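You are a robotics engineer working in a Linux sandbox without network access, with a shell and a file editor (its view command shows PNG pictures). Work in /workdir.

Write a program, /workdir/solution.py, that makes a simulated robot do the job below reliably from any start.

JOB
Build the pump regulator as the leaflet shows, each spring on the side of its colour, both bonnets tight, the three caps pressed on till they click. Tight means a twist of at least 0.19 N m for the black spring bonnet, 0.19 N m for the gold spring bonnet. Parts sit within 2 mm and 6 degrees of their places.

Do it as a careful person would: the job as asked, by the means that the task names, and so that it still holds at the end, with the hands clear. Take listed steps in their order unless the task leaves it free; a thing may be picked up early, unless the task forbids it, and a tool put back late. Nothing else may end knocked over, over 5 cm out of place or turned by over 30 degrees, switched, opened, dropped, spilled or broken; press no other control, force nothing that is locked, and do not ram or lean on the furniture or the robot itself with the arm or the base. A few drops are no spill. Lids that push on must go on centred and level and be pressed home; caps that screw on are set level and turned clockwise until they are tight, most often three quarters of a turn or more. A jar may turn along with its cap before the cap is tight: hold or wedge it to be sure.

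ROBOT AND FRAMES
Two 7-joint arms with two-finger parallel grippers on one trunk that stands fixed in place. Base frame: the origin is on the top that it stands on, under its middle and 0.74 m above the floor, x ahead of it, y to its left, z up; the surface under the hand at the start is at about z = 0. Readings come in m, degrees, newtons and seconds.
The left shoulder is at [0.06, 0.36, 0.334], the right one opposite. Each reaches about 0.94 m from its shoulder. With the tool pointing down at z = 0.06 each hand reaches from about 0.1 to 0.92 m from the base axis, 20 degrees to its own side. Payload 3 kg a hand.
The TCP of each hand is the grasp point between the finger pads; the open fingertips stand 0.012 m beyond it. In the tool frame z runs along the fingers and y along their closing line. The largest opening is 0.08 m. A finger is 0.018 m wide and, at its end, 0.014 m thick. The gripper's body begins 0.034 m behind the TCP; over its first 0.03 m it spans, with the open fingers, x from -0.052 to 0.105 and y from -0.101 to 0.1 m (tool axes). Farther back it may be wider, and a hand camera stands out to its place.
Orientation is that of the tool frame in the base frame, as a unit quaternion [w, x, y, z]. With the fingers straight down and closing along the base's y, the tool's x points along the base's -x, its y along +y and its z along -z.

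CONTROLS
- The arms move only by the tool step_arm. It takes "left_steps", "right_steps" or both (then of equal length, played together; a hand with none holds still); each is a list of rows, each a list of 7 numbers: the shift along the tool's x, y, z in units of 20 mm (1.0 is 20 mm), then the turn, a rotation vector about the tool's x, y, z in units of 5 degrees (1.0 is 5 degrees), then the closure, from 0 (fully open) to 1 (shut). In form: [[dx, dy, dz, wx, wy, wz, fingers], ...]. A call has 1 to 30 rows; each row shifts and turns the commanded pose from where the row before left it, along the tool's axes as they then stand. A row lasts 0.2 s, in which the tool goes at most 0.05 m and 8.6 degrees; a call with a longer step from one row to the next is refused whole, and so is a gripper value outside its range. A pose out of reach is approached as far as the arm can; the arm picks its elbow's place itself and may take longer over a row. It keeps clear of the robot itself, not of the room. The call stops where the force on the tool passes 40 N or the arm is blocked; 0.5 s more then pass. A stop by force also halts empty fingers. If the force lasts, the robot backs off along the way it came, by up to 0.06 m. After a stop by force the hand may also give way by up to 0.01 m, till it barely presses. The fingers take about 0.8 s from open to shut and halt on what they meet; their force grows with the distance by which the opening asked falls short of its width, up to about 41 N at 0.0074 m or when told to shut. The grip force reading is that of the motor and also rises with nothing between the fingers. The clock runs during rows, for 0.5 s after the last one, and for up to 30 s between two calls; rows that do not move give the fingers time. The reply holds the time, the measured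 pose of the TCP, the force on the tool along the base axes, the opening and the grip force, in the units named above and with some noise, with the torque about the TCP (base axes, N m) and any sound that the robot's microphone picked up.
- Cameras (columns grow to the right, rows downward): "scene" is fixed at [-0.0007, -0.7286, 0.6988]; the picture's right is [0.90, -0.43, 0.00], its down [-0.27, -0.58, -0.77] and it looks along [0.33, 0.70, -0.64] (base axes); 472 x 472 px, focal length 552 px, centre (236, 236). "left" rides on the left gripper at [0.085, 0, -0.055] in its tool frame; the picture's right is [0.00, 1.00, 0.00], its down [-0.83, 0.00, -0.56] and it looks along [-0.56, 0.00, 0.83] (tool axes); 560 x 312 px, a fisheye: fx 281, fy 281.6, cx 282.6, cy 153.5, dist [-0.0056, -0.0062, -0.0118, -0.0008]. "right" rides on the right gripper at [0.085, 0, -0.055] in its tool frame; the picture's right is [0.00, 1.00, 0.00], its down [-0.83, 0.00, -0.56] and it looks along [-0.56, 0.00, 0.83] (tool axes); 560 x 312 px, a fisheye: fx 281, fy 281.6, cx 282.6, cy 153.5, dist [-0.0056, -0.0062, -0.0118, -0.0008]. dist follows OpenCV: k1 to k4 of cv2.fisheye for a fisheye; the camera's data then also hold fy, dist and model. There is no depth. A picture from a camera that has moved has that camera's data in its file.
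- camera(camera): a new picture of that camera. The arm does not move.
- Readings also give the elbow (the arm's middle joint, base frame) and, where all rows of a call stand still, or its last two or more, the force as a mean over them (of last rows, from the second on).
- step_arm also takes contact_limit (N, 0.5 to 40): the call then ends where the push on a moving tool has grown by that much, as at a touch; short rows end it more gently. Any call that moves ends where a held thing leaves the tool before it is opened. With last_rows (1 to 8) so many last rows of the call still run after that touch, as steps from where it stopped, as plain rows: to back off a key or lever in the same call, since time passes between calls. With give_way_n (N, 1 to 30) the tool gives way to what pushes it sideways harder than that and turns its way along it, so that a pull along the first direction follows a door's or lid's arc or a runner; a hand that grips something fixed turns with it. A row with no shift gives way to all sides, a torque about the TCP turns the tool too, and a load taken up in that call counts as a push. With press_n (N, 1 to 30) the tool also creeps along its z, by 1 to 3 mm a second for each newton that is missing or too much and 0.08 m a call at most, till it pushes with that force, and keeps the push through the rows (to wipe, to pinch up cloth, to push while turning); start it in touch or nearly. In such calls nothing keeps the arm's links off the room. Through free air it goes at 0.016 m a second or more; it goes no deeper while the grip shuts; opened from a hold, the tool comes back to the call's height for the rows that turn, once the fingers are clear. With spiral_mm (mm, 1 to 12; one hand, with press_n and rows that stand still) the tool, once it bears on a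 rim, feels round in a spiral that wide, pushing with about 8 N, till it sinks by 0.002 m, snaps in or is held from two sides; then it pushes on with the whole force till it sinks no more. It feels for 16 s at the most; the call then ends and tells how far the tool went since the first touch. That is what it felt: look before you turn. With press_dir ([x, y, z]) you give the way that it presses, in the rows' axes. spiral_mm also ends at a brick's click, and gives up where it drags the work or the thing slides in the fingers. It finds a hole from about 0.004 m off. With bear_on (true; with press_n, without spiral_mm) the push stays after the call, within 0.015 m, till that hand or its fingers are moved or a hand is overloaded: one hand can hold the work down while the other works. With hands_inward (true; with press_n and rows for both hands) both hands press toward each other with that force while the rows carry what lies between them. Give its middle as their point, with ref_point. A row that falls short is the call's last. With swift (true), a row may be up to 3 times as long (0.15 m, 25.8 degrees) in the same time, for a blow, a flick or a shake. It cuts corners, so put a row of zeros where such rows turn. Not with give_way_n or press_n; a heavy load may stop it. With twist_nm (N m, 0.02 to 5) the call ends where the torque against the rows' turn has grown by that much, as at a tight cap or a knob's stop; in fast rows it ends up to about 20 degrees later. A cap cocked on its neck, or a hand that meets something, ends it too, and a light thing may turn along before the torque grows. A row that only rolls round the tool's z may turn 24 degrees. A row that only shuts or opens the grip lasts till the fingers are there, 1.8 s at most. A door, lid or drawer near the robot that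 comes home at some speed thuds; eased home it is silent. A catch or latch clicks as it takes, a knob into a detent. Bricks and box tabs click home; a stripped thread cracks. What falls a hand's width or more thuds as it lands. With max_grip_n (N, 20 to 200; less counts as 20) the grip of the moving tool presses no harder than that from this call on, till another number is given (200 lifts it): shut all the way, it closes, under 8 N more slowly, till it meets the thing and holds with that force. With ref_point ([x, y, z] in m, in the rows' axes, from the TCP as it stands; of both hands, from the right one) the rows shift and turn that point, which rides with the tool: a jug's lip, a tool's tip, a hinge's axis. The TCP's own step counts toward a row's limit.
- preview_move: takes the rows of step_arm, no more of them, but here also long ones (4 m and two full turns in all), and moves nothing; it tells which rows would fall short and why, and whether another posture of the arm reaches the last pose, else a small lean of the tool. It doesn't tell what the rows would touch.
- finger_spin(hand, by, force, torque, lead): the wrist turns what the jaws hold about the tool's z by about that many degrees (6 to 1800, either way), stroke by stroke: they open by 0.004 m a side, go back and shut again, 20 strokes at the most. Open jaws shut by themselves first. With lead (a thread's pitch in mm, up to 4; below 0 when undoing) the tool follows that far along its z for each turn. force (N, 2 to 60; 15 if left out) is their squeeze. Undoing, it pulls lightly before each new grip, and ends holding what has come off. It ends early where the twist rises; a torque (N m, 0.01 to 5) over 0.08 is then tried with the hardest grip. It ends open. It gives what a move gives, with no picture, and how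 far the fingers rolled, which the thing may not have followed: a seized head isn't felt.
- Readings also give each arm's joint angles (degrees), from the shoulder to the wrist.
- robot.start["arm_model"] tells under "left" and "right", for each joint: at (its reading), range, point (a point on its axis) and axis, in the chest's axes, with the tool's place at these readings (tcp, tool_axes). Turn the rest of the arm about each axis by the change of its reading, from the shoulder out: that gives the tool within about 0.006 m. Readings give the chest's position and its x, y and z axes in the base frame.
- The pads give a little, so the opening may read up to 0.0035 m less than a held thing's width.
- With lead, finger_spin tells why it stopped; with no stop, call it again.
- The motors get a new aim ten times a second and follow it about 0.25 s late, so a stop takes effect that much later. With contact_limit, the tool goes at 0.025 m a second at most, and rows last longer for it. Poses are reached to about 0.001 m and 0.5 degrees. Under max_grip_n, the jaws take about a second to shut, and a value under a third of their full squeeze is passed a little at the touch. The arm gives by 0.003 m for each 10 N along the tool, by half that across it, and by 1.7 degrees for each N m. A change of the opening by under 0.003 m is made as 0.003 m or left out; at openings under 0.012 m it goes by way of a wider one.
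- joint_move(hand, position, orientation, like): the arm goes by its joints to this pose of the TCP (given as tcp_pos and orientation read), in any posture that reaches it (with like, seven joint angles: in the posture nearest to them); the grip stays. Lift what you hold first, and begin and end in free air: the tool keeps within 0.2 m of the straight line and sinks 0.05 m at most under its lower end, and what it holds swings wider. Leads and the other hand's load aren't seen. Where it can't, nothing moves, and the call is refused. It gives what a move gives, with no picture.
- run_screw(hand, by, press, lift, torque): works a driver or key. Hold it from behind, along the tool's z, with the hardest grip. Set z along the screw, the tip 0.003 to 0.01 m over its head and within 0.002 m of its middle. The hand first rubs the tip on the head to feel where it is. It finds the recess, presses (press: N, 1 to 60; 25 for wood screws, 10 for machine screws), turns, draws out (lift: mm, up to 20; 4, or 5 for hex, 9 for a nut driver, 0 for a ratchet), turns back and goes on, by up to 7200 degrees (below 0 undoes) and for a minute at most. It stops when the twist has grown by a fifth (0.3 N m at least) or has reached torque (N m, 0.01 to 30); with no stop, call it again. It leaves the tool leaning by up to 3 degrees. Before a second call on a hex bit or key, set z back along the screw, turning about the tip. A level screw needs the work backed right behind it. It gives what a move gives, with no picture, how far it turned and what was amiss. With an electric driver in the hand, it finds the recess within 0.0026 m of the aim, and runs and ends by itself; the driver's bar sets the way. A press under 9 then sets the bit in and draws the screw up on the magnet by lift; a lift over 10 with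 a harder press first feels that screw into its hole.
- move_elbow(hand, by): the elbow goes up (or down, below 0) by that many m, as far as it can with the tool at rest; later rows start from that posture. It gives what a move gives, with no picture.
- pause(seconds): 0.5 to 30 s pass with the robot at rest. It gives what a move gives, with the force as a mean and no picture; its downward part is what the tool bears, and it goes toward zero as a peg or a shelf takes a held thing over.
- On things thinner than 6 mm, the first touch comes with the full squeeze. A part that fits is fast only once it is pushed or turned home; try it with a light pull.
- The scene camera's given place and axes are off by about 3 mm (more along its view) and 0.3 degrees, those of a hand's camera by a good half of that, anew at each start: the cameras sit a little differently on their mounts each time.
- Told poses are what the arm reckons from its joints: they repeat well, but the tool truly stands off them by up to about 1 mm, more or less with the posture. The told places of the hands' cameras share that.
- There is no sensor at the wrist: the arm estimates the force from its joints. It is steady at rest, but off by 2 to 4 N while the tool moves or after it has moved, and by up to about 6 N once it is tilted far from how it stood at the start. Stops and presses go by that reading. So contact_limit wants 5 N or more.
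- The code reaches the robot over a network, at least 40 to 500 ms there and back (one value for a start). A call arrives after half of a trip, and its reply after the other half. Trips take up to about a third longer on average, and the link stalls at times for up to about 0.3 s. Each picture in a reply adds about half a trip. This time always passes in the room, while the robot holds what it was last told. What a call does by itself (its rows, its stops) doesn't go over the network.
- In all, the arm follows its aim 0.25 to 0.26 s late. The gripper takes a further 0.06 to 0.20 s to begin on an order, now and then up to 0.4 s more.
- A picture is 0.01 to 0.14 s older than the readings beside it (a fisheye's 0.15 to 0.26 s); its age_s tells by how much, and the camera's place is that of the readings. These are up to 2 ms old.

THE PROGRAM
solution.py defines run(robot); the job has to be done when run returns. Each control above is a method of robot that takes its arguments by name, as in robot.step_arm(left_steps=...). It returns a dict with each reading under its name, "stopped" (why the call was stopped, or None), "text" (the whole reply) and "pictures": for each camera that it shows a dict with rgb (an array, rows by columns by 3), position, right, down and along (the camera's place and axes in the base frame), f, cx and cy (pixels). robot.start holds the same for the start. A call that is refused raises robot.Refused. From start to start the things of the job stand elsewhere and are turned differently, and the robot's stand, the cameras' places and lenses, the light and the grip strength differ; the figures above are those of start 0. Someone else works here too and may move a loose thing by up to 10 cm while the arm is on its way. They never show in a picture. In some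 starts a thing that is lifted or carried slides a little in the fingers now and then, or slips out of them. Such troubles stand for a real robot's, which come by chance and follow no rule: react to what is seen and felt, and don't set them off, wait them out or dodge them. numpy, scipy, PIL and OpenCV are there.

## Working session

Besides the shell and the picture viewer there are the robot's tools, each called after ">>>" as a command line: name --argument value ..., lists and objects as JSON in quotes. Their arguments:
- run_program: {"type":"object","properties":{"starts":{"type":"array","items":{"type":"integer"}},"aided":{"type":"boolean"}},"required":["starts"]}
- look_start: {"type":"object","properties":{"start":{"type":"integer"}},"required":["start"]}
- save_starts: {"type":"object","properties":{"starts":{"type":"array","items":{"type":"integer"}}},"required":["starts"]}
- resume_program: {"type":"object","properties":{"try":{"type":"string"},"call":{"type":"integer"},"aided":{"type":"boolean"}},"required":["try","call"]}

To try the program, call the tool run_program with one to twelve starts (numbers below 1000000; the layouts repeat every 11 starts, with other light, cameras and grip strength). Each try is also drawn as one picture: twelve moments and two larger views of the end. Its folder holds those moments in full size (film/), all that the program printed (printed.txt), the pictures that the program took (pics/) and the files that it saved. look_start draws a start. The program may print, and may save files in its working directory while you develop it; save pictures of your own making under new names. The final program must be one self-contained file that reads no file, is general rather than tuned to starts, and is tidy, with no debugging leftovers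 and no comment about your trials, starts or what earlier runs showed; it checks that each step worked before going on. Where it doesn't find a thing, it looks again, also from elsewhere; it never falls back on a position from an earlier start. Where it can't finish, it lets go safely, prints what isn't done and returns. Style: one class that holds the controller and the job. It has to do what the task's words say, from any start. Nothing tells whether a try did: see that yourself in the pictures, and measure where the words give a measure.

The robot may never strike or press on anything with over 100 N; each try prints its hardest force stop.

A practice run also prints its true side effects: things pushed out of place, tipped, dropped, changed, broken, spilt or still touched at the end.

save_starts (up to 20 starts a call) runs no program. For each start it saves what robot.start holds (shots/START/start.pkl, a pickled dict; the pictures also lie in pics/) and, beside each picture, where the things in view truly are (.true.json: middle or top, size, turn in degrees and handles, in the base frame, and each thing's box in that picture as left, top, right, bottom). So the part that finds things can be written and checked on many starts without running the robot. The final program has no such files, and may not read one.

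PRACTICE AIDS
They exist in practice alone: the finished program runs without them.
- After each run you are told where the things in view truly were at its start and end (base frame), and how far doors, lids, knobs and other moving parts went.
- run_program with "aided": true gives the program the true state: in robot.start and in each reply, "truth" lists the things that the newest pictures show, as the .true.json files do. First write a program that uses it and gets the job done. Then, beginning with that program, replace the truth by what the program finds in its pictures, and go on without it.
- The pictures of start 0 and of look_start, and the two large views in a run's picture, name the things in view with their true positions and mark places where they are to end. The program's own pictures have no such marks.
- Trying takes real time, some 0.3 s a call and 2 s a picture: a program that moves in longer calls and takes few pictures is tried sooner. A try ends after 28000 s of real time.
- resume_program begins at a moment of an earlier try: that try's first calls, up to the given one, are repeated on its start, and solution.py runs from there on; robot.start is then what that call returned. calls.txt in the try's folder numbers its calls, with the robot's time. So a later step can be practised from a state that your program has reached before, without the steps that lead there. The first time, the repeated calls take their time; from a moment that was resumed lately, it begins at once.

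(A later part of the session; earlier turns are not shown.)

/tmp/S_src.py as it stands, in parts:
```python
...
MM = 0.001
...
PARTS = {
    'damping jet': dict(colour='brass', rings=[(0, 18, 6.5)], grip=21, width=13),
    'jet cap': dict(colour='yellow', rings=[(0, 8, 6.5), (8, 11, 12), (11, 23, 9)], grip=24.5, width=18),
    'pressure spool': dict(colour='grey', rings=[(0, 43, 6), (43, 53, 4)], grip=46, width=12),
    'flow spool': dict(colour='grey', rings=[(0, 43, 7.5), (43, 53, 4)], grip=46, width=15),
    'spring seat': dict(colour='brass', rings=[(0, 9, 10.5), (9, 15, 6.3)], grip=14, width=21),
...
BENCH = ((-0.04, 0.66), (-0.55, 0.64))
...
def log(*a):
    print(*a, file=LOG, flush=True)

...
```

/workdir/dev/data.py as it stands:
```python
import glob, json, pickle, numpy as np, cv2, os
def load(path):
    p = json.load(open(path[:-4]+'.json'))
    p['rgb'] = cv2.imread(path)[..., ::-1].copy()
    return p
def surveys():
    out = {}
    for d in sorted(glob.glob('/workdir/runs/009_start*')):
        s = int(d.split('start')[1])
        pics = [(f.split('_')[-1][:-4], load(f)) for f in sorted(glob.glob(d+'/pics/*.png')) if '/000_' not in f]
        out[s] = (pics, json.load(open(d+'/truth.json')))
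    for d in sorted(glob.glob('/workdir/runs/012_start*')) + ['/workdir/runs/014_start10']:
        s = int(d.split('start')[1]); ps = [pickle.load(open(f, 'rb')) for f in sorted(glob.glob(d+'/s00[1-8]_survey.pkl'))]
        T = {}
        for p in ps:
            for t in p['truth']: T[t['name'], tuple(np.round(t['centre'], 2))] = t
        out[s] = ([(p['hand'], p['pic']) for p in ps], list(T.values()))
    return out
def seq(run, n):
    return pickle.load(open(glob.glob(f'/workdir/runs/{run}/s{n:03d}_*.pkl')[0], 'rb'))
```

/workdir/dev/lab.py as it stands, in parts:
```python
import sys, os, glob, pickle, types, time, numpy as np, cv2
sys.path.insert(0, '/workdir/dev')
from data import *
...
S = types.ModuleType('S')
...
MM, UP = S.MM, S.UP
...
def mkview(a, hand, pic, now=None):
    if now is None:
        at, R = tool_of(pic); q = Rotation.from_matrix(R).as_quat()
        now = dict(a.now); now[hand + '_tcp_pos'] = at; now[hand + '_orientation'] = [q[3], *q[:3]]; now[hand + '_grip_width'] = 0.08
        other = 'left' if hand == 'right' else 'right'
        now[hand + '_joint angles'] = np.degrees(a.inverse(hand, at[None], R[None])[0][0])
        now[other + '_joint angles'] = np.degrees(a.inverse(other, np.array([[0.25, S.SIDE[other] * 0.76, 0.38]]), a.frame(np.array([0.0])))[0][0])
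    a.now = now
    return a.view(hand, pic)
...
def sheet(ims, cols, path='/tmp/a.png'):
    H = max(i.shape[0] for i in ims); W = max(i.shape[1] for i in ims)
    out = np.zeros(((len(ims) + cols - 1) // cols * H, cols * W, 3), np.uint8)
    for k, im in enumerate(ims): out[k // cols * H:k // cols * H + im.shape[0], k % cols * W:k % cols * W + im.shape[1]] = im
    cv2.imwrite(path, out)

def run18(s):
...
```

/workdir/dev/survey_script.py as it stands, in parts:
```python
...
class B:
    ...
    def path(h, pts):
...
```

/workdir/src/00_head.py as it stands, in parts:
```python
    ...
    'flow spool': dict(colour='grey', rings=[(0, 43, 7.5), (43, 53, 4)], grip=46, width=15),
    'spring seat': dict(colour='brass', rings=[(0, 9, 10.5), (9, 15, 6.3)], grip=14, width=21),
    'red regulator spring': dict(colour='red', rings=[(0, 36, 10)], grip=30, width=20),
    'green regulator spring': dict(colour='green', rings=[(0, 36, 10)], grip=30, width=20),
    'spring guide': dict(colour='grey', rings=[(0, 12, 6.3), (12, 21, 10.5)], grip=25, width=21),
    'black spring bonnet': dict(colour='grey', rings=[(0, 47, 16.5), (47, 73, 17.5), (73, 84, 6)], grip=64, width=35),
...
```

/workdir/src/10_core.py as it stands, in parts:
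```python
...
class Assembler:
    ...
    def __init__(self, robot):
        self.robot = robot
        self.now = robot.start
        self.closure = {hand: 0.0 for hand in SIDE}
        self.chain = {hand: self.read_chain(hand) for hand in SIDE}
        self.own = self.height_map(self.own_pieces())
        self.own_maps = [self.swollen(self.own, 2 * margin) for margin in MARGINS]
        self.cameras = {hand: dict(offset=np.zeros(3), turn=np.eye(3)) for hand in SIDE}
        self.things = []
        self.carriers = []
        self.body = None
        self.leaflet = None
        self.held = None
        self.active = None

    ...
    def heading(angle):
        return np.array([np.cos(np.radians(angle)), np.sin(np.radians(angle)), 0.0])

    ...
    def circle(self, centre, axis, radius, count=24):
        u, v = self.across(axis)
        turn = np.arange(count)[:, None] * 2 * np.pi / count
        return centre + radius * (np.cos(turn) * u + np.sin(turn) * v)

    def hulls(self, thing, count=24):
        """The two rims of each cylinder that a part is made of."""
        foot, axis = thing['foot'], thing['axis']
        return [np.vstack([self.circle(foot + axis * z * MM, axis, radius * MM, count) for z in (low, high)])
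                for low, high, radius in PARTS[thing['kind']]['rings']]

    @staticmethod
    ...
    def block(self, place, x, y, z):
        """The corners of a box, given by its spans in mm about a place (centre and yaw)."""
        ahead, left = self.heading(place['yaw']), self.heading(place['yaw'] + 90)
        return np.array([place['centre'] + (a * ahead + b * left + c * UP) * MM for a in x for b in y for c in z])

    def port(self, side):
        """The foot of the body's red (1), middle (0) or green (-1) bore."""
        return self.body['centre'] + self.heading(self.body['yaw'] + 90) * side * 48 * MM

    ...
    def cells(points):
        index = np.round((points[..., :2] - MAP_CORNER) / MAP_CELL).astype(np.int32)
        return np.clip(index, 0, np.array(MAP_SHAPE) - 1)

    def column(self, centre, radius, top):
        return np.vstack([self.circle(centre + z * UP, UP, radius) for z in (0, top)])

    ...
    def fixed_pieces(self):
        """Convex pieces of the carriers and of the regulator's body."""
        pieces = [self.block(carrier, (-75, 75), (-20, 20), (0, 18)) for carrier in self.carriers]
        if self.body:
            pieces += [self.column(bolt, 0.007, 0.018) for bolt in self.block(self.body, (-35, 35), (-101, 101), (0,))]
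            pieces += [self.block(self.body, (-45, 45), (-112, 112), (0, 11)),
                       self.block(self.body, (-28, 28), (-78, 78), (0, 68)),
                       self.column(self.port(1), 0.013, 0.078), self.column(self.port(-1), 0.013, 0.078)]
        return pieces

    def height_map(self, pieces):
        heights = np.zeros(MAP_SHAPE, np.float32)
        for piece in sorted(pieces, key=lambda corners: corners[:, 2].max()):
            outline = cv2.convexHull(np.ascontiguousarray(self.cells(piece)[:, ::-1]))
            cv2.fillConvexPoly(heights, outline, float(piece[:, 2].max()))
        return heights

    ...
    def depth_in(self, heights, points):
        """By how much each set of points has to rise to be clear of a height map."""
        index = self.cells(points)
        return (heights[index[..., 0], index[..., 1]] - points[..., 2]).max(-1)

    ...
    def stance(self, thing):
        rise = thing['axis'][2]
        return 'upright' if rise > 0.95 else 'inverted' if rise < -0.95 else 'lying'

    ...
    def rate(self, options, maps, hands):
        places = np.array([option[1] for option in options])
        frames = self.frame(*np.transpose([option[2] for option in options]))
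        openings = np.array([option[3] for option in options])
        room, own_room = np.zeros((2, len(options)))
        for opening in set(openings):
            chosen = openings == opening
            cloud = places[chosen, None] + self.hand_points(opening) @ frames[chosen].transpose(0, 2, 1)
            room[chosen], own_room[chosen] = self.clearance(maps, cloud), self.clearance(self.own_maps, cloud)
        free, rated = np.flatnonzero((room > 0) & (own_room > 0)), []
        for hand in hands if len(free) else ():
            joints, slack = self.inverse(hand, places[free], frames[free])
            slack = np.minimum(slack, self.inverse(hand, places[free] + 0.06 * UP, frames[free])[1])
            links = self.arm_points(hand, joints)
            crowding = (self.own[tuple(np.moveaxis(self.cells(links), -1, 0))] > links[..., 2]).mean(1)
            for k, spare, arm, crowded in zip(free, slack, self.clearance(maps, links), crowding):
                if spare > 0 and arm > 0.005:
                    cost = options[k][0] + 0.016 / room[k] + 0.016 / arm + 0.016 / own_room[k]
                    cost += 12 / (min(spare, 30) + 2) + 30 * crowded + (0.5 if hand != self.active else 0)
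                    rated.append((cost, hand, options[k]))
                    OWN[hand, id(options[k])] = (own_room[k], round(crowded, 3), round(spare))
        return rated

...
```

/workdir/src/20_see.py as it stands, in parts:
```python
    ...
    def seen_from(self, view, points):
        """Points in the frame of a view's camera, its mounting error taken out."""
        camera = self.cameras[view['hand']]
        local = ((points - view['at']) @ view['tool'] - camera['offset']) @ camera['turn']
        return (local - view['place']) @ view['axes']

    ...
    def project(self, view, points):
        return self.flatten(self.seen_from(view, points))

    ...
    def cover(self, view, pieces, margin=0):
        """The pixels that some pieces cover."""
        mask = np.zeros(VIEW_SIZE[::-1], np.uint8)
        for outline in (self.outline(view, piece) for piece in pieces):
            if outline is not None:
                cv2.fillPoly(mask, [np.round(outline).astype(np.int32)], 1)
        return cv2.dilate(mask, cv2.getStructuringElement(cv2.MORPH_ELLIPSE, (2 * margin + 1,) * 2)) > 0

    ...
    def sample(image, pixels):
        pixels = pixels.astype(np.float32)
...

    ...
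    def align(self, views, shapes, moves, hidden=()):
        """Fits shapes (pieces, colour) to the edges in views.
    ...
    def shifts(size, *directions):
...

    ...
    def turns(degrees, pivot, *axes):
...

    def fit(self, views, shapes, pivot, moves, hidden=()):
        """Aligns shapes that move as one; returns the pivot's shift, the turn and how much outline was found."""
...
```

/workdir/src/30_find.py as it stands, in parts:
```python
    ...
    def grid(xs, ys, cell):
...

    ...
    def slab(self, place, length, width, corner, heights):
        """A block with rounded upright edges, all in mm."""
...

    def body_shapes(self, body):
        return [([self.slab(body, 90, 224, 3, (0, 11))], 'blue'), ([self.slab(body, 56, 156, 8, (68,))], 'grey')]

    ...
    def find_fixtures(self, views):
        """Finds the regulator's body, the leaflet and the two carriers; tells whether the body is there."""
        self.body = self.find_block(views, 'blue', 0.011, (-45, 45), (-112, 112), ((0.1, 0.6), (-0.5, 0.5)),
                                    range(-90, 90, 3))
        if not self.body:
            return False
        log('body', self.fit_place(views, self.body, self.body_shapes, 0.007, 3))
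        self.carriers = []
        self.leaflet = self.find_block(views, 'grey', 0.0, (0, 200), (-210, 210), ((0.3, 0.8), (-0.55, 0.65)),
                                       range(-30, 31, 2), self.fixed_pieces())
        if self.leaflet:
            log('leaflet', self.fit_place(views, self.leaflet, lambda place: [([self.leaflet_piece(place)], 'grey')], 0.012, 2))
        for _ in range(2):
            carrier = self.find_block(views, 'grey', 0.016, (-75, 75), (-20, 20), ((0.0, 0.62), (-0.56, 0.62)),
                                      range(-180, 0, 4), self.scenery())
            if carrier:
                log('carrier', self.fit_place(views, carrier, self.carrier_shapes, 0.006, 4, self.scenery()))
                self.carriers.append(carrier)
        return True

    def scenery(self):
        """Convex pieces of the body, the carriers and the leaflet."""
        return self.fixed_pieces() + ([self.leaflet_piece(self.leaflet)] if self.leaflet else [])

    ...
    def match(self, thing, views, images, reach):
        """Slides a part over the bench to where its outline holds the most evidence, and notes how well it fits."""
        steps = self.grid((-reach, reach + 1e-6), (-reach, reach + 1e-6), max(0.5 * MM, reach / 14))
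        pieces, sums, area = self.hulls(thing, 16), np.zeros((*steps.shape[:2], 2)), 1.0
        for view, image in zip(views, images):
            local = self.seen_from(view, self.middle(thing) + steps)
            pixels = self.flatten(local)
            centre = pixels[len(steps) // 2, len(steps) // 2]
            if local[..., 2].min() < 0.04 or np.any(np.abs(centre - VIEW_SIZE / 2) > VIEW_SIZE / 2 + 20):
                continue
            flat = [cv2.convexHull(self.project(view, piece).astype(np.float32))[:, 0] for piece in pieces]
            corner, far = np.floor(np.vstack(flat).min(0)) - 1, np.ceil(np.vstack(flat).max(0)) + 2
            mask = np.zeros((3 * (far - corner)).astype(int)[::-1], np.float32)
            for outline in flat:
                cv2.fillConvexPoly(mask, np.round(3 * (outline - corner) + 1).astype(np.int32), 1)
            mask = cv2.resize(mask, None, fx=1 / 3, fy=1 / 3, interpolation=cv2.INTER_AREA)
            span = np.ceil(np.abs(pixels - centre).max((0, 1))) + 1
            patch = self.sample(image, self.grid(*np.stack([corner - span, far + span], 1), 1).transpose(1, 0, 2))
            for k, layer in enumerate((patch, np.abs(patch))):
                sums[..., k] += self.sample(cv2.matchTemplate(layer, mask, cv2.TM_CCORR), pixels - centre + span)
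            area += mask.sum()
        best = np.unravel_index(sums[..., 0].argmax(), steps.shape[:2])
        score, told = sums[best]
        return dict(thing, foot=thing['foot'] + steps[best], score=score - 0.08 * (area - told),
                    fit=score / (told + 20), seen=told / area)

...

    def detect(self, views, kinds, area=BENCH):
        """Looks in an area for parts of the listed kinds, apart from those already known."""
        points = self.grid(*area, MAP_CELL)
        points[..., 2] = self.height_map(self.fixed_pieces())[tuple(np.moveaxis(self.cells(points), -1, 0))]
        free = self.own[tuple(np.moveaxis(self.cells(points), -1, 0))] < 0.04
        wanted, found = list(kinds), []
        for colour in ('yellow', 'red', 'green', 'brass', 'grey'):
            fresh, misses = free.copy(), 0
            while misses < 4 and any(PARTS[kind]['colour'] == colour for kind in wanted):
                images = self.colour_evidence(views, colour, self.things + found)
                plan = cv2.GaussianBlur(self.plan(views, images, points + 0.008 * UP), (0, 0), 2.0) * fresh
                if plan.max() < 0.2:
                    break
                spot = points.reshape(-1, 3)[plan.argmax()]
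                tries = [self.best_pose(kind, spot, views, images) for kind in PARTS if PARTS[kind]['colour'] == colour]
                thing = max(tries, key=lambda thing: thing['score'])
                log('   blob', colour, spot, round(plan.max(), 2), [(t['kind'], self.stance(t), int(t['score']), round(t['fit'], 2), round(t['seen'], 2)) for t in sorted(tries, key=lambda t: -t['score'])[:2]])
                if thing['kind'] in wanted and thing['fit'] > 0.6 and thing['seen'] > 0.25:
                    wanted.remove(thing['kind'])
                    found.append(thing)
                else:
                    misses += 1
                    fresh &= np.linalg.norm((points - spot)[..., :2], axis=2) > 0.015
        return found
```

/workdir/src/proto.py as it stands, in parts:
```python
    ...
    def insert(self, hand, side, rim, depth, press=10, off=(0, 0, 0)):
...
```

```bash
cd /workdir && python3 - <<'EOF'
s=open('/tmp/t.py').read()
i=s.index('R=[]')
open('/workdir/dev/cal.py','w').write(s[:i])
EOF
cat > /tmp/t.py <<'EOF'
import sys; sys.path.insert(0,'/workdir/dev')
from cal import *
ims=[]
for s in range(25,36):
    a,vs,T,c=run18(s)
    for hand in ('left','right'):
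        V={v['n']:v for v in vs if v['hand']==hand}
        a.body=dict(centre=c+[.002,-.002,0],yaw=0.5); t=time.time()
        f=calib(a,[V[k] for k in (2,5,8,9,10,11)],hand); cam=a.cameras[hand]
        if s in (25,26,30,35):
          for k in (7,):
            v=V[k]; h=v['now'][hand+'_grip_width']/2*1000
            y,z=np.meshgrid(np.arange(-62,62,.15),np.arange(-16,20,.15))
            P=v['at']+np.dstack([np.full_like(y,9),y,z])*MM@v['tool'].T
            im=a.sample(v['rgb'],a.project(v,P)).astype(np.uint8)[...,::-1].copy()
            for yy in (-h,h,-h-14,h+14): cv2.line(im,(int((yy+62)/.15),0),(int((yy+62)/.15),300),(0,0,255),1)
            for zz in (12,-10): cv2.line(im,(0,int((zz+16)/.15)),(900,int((zz+16)/.15)),(0,0,255),1)
            cv2.putText(im,f"{s} {hand} {np.round(cam['offset']*1000,1)}",(250,130),0,.6,(0,0,0),2)
            ims.append(im)
sheet(ims,2)
EOF
python3 /tmp/t.py
```

```text
(no output)
```

View /tmp/a.png

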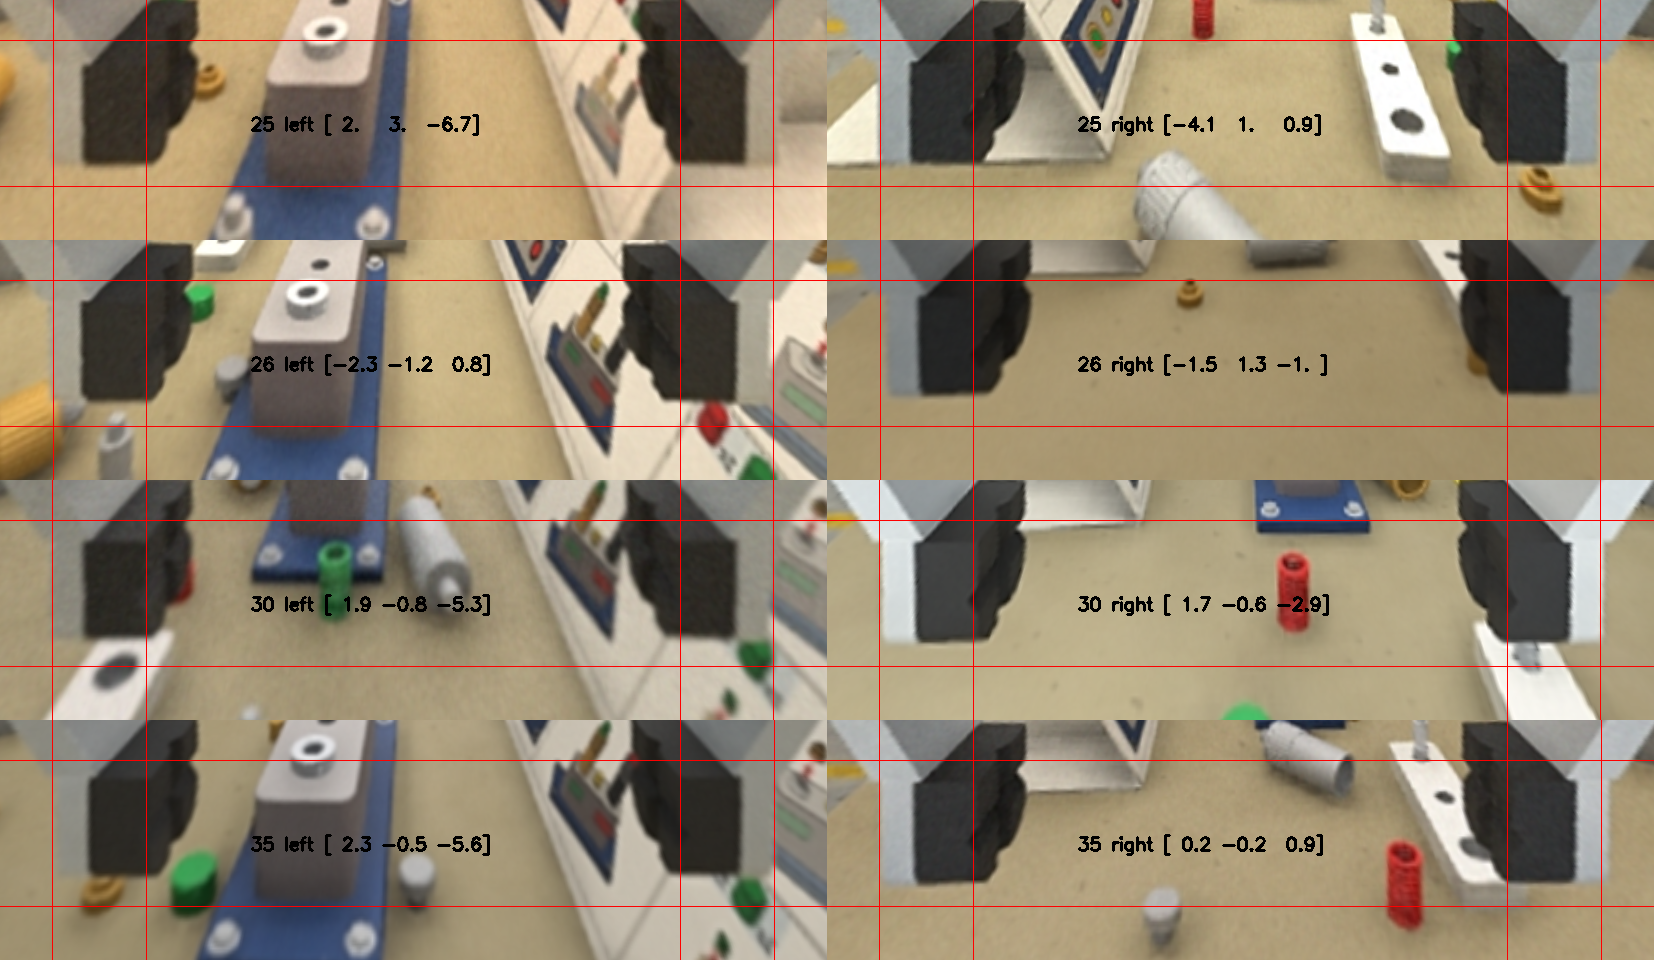

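```bash
cd /workdir && python3 - <<'EOF'
p='/workdir/src/30_find.py'; s=open(p).read()
s=s.replace('''    def scenery(self):''','''    def bore_shapes(self):
        """The sharp edges on top of the empty body."""
        discs = [(0, 68, 6.7, 'dark'), (1, 77, 6.3, 'dark'), (-1, 77, 7.8, 'dark'),
                 (1, 78, 12.8, 'light'), (-1, 78, 12.8, 'light')]
        return [([self.circle(self.port(side) + z * MM * UP, UP, radius * MM, 48)], shade)
                for side, z, radius, shade in discs] + self.body_shapes(self.body)[1:]

    def label_match(self, views):
        """How well the red and the green label lie where the body's present heading puts them."""
        return sum(float(view['shares'][colour][self.cover(view, [self.block(self.body, (-28,), span, (36, 60))])].sum())
                   for view in views for colour, span in (('red', (20, 75)), ('green', (-75, -20))))

    def calibrate(self, hand, views):
        """Fits the place of the body and the mounting error of a hand's camera to views from all round."""
        camera = self.cameras[hand]
        for size, turn in ((0.005, 0.3), (0.003, 0.6), (0.0015, 0.4), (0.001, 0.4)):
            body = self.shifts(size, (1, 0, 0), (0, 1, 0)) + self.turns(turn, self.body['centre'], UP)
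            amounts, found = self.align(views, self.bore_shapes(), lambda view: (
                body + self.shifts(-size, *view['tool'].T) + self.turns(-turn, view['at'], *view['tool'].T)))
            self.body = dict(centre=self.body['centre'] + size * np.append(amounts[:2], 0),
                             yaw=self.body['yaw'] + turn * amounts[2])
            camera.update(offset=camera['offset'] + size * amounts[3:6], body=self.body,
                          turn=Rotation.from_rotvec(np.radians(turn) * amounts[6:]).as_matrix() @ camera['turn'])
        log('calibrated', hand, self.body, camera['offset'], np.degrees(Rotation.from_matrix(camera['turn']).as_rotvec()), found)
        return found > 0.6

    def find_bench(self, views):
        """Marks the cells of the height map that lie on the bench top."""
        points = self.grid(*BENCH, 0.004)
        plan = self.plan(views, [(view['shares']['bench'] / np.float32(127) - 1) * view['clear'] for view in views], points)
        bare = cv2.morphologyEx((plan > 0.2).astype(np.uint8), cv2.MORPH_OPEN, np.ones((5, 5), np.uint8))
        _, labels, sizes, _ = cv2.connectedComponentsWithStats(bare)
        top = points[labels == 1 + sizes[1:, cv2.CC_STAT_AREA].argmax()]
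        self.bench = cv2.erode(self.height_map([top + UP]), np.ones((7, 7), np.uint8)) > 0

    def scenery(self):''')
s=s.replace('''        points[..., 2] = self.height_map(self.fixed_pieces())[tuple(np.moveaxis(self.cells(points), -1, 0))]
        free = self.own[tuple(np.moveaxis(self.cells(points), -1, 0))] < 0.04
''','''        points[..., 2] = self.at_points(self.height_map(self.fixed_pieces()), points)
        free = self.at_points(self.bench & (self.own < 0.04), points)
''')
s=s.replace('''            for k, layer in enumerate((patch, np.abs(patch))):
                sums[..., k] += self.sample(cv2.matchTemplate(layer, mask, cv2.TM_CCORR), pixels - centre + span)
''','''            held, told = (cv2.matchTemplate(layer, mask, cv2.TM_CCORR) for layer in (patch, np.abs(patch)))
            held = (held + cv2.dilate(held, np.ones((3, 3), np.uint8))) / 2
            sums += self.sample(np.dstack([held, told]), pixels - centre + span)
''')
open(p,'w').write(s)
p='/workdir/src/10_core.py'; s=open(p).read()
s=s.replace('''    def column(self''','''    def at_points(self, heights, points):
        index = self.cells(points)
        return heights[index[..., 0], index[..., 1]]

    def column(self''',1)
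s=s.replace('''        index = self.cells(points)
        return (heights[index[..., 0], index[..., 1]] - points[..., 2]).max(-1)''','''        return (self.at_points(heights, points) - points[..., 2]).max(-1)''')
s=s.replace("self.own[tuple(np.moveaxis(self.cells(links), -1, 0))]","self.at_points(self.own, links)")
s=s.replace("        self.things = []\n","        self.bench = None\n        self.things = []\n",1)
open(p,'w').write(s)
EOF
cat > dev/prep.py <<'EOF'
from lab import *
def prep(s, use=range(14), cal=(2,5,8,9,10,11)):
    a,vs,T,c=run18(s)
    for hand in ('left','right'):
        V={v['n']:v for v in vs if v['hand']==hand}
        a.body=dict(centre=c+[.002,-.002,0],yaw=0.5); a.calibrate(hand,[V[k] for k in cal])
    vs=[v for v in vs if v['n'] in use]
    a.find_fixtures(vs); a.body=a.cameras['right']['body']; a.find_bench(vs)
    return a,vs,T,c
EOF
cat > /tmp/t.py <<'EOF'
import sys; sys.path.insert(0,'/workdir/dev')
from prep import *
S.log=lambda *a: None
a,vs,T,c=prep(25)
V=[v for v in vs if v['hand']=='right']
def plane(v,o,yaw,z,xr,yr,k=.2):
    x,y=np.meshgrid(np.arange(*xr,k),np.arange(*yr,k),indexing='ij')
    P=o+(x[...,None]*a.heading(yaw)+y[...,None]*a.heading(yaw+90)+z*UP)*MM
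    im=a.sample(v['rgb'],a.project(v,P)).astype(np.uint8)[...,::-1].copy()
    for t in range(-200,200,10):
        cv2.line(im,(int((t-yr[0])/k),0),(int((t-yr[0])/k),2000),(0,255,255) if t%50 else (0,0,255),1); cv2.line(im,(0,int((t-xr[0])/k)),(2000,int((t-xr[0])/k)),(0,255,255) if t%50 else (0,0,255),1)
    return im
ims=[plane(V[k],a.body['centre'],a.body['yaw'],z,(-52,52),(-120,120),.27) for k,z in ((10,10),(8,10))]
for cr in a.carriers:
    v=max(vs,key=lambda v:-np.linalg.norm(a.seen_from(v,cr['centre'])-[0,0,.2])); print(cr)
    ims.append(plane(v,cr['centre'],cr['yaw']+90,18,(-32,32),(-90,90)))
sheet(ims,2)
EOF
python3 /tmp/t.py
```

```text
{'centre': array([ 0.2627, -0.1178,  0.    ]), 'yaw': np.float64(-84.79318079621193)}
{'centre': array([0.2297, 0.3716, 0.    ]), 'yaw': np.float64(-89.80478042783128)}
```

View /tmp/a.png

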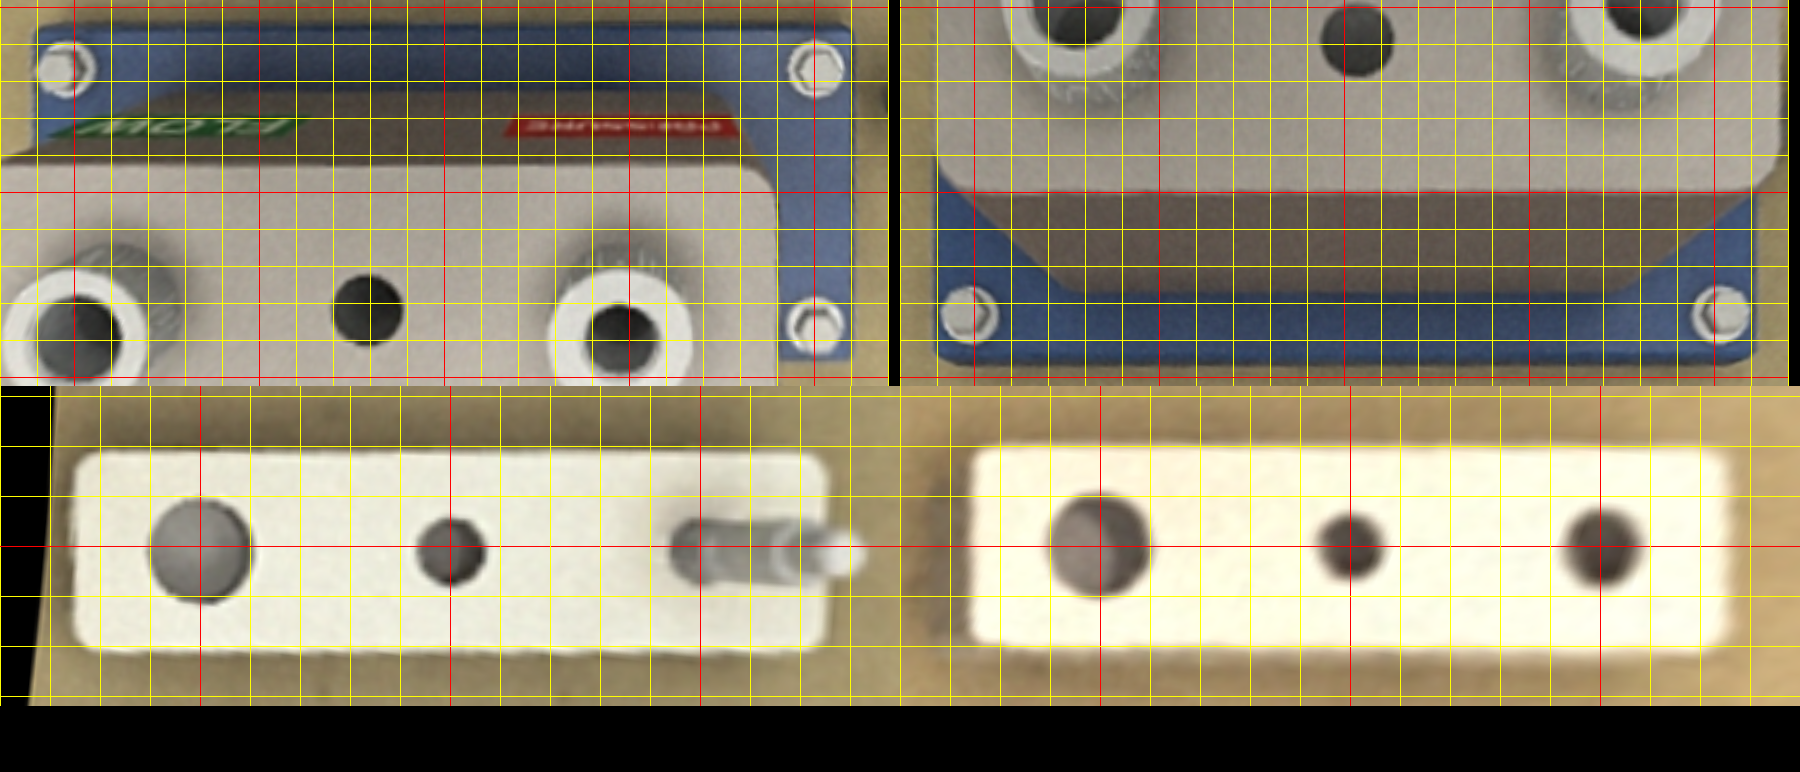

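```bash
cd /workdir && python3 - <<'EOF'
p='/workdir/src/10_core.py'; s=open(p).read()
s=s.replace('''        """The two rims of each cylinder that a part is made of."""
        foot, axis = thing['foot'], thing['axis']
        return [np.vstack([self.circle(foot + axis * z * MM, axis, radius * MM, count) for z in (low, high)])
                for low, high, radius in PARTS[thing['kind']]['rings']]
''','''        """The two rims of each cylinder that a part is made of, without what is sunk in a hole."""
        foot, axis, sunk = thing['foot'], thing['axis'], thing.get('sunk', 0)
        rim = self.circle(np.zeros(3), axis, MM, count)
        return [np.vstack([foot + axis * z * MM + radius * rim for z in (max(low, sunk), high)])
                for low, high, radius in PARTS[thing['kind']]['rings'] if high > sunk]
''')
s=s.replace("(-45, 45), (-112, 112), (0, 11)","(-45, 45), (-111, 111), (0, 10)")
open(p,'w').write(s)
p='/workdir/src/30_find.py'; s=open(p).read()
s=s.replace("self.slab(body, 90, 224, 3, (0, 11))","self.slab(body, 88, 220, 3, (0, 10))").replace("0.011, (-45, 45), (-112, 112)","0.01, (-44, 44), (-110, 110)")
s=s.replace('''    def detect(self''','''    def refine(self, thing, views, reach=0.003, hidden=()):
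        """A part moved over the bench, and turned if it lies, till its outline meets the edges in the views."""
        middle, colour = self.middle(thing), PARTS[thing['kind']]['colour']
        moves = self.shifts(reach, (1, 0, 0), (0, 1, 0))
        if self.stance(thing) == 'lying':
            moves += self.turns(6, middle, UP)
        shift, spin, found = self.fit(views, [(self.hulls(thing, 48), colour)], middle, moves, hidden)
        return dict(thing, foot=middle + shift + spin @ (thing['foot'] - middle), axis=spin @ thing['axis'], edges=found)

    def spools_in_carriers(self, views, kinds):
        """The spools that stand in the carriers' holes."""
        holes = [hole for carrier in self.carriers for hole in self.block(carrier, (-50, 0, 50), (0,), (6,))]
        found = []
        for kind in ('pressure spool', 'flow spool'):
            taken = [thing['foot'] for thing in self.things + found]
            tries = [self.refine(dict(kind=kind, foot=hole, axis=UP, sunk=12), views, 0.0015) for hole in holes
                     if kind in kinds and all(np.linalg.norm(hole - foot) > 0.01 for foot in taken)]
            log('   holes', kind, [round(t['edges'], 2) for t in tries])
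            best = max(tries, key=lambda thing: thing['edges'], default=None)
            if best and best['edges'] > 0.42:
                found.append(best)
        return found

    def detect(self''')
s=s.replace('''        wanted, found = list(kinds), []
''','''        found = self.spools_in_carriers(views, kinds)
        wanted = [kind for kind in kinds if all(thing['kind'] != kind for thing in found)]
''')
open(p,'w').write(s)
EOF
cat > dev/t_detect.py <<'EOF'
import sys; sys.path.insert(0,'/workdir/dev')
from prep import *
out=[]
S.log=lambda *a: out.append(a)
KINDS=list(S.PARTS)+['spring seat','spring guide']
use=eval(sys.argv[1]); only=[int(x) for x in sys.argv[2:]]
for s in only or range(25,36):
    a,vs,T,c=prep(s,use); out.clear(); t=time.time()
    F=a.detect(vs,KINDS); errs=[]; bad=[]
    for f in F:
        c=[x for x in T if x['name']==f['kind']]
        if not c: bad.append(('no truth',f['kind'])); continue
        x=min(c,key=lambda x:np.linalg.norm(a.middle(f)-x['centre'])); e=np.linalg.norm(a.middle(f)-x['centre'])*1000
        ax=UP if x['tilt']<20 else -a.heading(x['yaw']); ang=np.degrees(np.arccos(np.clip(ax@f['axis'],-1,1)))
        errs.append(e)
        if e>3.5 or ang>5: bad.append((f['kind'],a.stance(f),round(e),round(ang),a.middle(f).round(3)))
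    miss=list(KINDS)
    for f in F: miss.remove(f['kind'])
    print(s,'err',np.round(np.median(errs),1),'minfit',round(min(f.get('fit',1) for f in F),2),'minseen',round(min(f.get('seen',1) for f in F),2),'miss',miss,'bad',bad,round(time.time()-t,1),[np.sort(o[2])[-2:] for o in out if o[0]=='   holes'])
    if only:
        for o in out: print(*[str(x).replace('np.float64','') for x in o])
EOF
python3 dev/t_detect.py "range(11)"
```

```text
25 err 1.0 minfit 0.62 minseen 0.58 miss ['spring guide'] bad [] 19.6 [array([0.34, 0.57]), array([0.35, 0.36])]
26 err 1.0 minfit 0.81 minseen 0.42 miss ['flow spool', 'spring guide'] bad [] 21.9 [array([0.3 , 0.63]), array([0.3 , 0.33])]
27 err 1.0 minfit 0.79 minseen 0.62 miss ['flow spool', 'spring guide', 'spring guide'] bad [] 19.9 [array([0.28, 0.66]), array([0.3 , 0.31])]
28 err 0.9 minfit 0.76 minseen 0.57 miss [] bad [] 20.7 [array([0.3 , 0.62]), array([0.31, 0.33])]
29 err 0.8 minfit 0.68 minseen 0.57 miss [] bad [] 20.8 [array([0.31, 0.62]), array([0.29, 0.34])]
30 err 0.9 minfit 0.69 minseen 0.54 miss ['flow spool', 'spring guide'] bad [] 23.2 [array([0.29, 0.56]), array([0.28, 0.3 ])]
31 err 1.0 minfit 0.75 minseen 0.62 miss ['flow spool', 'spring guide'] bad [] 23.5 [array([0.29, 0.61]), array([0.33, 0.33])]
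32 err 1.1 minfit 0.7 minseen 0.52 miss ['flow spool'] bad [] 24.1 [array([0.31, 0.56]), array([0.3 , 0.33])]
33 err 1.0 minfit 0.77 minseen 0.41 miss ['flow spool', 'spring guide'] bad [('black spring bonnet', 'lying', 2, 46, array([ 0.281, -0.267,  0.017]))] 22.9 [array([0.37, 0.56]), array([0.36, 0.38])]
34 err 1.2 minfit 0.6 minseen 0.57 miss [] bad [] 21.0 [array([0.29, 0.54]), array([0.3, 0.3])]
35 err 1.2 minfit 0.83 minseen 0.44 miss ['flow spool', 'spring guide'] bad [] 24.2 [array([0.3 , 0.58]), array([0.29, 0.34])]
```

```bash
cd /workdir && ls && wc -l src/*.py dev/*.py && cat build.sh && cat src/00_head.py
```

```text
__pycache__
build.sh
dev
pics
runs
shots
solution.py
src
start0
   46 src/00_head.py
  487 src/10_core.py
  208 src/20_see.py
  243 src/30_find.py
   19 src/99_dev.py
   15 src/exp1.py
   33 src/exp2.py
   24 src/exp3.py
   22 src/exp4.py
  162 src/proto.py
   34 dev/base.py
   15 dev/cal.py
   30 dev/cam.py
   20 dev/data.py
   11 dev/fake.py
   26 dev/kin.py
   63 dev/lab.py
   26 dev/lay.py
   16 dev/mont.py
   16 dev/pm.py
    9 dev/prep.py
   15 dev/ranks.py
   70 dev/survey_script.py
    9 dev/sv.py
   21 dev/t_detect.py
 1640 total
#!/bin/bash
# dev build: numbered sources plus optional experiment file
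cd /workdir; cat $(ls src/[0-9]*.py) "$@" > solution.py; python3 -m py_compile solution.py
"""Builds the pump regulator with a two-armed robot."""
import cv2
import numpy as np
from scipy.spatial.transform import Rotation

MM = 0.001
UP = np.array([0.0, 0.0, 1.0])
ORIGIN = dict(centre=np.zeros(3), yaw=0.0)
SIDE = {'left': 1, 'right': -1}

# Parts are turned shapes: (from, to, radius) along the axis, in mm from the foot.
# 'grip' is the height of the grasp point over the foot, 'width' what the jaws then hold.
PARTS = {
    'damping jet': dict(colour='brass', rings=[(0, 18, 6.5)], grip=21, width=13),
    'jet cap': dict(colour='yellow', rings=[(0, 8, 6.5), (8, 11, 12), (11, 23, 9)], grip=24.5, width=18),
    'pressure spool': dict(colour='grey', rings=[(0, 43, 6), (43, 53, 4)], grip=46, width=12),
    'flow spool': dict(colour='grey', rings=[(0, 43, 7.5), (43, 53, 4)], grip=46, width=15),
    'spring seat': dict(colour='brass', rings=[(0, 9, 10.5), (9, 15, 6.3)], grip=14, width=21),
    'red regulator spring': dict(colour='red', rings=[(0, 36, 10)], grip=30, width=20),
    'green regulator spring': dict(colour='green', rings=[(0, 36, 10)], grip=30, width=20),
    'spring guide': dict(colour='grey', rings=[(0, 12, 6.3), (12, 21, 10.5)], grip=25, width=21),
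    'black spring bonnet': dict(colour='grey', rings=[(0, 47, 16.5), (47, 73, 17.5), (73, 84, 6)], grip=64, width=35),
    'gold spring bonnet': dict(colour='brass', rings=[(0, 47, 18.5), (47, 73, 19.5), (73, 84, 8)], grip=64, width=39),
    'red tamper cap': dict(colour='red', rings=[(0, 18, 10.5)], grip=17, width=21),
    'green tamper cap': dict(colour='green', rings=[(0, 18, 12.5)], grip=17, width=25),
}

# The hand as prisms, in mm in the tool frame: half the width along y, and the outline in x and z.
HAND = [(103, [(-21, -34), (21, -34), (32, -95), (32, -112), (-32, -112), (-32, -95)]),
        (19, [(-28, -43), (-53, -43), (-53, -83), (-28, -83)]),
        (8, [(28, -86), (76, -65), (80, -74), (30, -97)]),
        (18, [(95, -48), (110, -70), (90, -84), (75, -62)]),
        (46, [(-46, -112), (46, -112), (46, -200), (-46, -200)])]

# The part of the bench that is searched, in x and y.
BENCH = ((-0.04, 0.66), (-0.55, 0.64))
# The height map of the bench: its corner, its cell and its size in cells.
MAP_CORNER, MAP_CELL, MAP_SHAPE = np.array([-0.25, -0.95]), 0.002, (600, 950)
MARGINS = (0.002, 0.004, 0.007, 0.011, 0.016)


# Colours as (red - green, green - blue) over brightness, in a picture balanced on the bench's own colour.
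COLOURS = {'grey': (-0.075, -0.245), 'brass': (0.17, 0.34), 'yellow': (0.01, 0.72), 'red': (1.1, -0.13),
           'green': (-0.87, 0.43), 'blue': (-0.32, -0.93)}
# Fisheye pictures are redrawn as those of a pinhole camera with this size and focal length.
VIEW_SIZE, VIEW_FOCUS = np.array([800, 400]), 300.0
```

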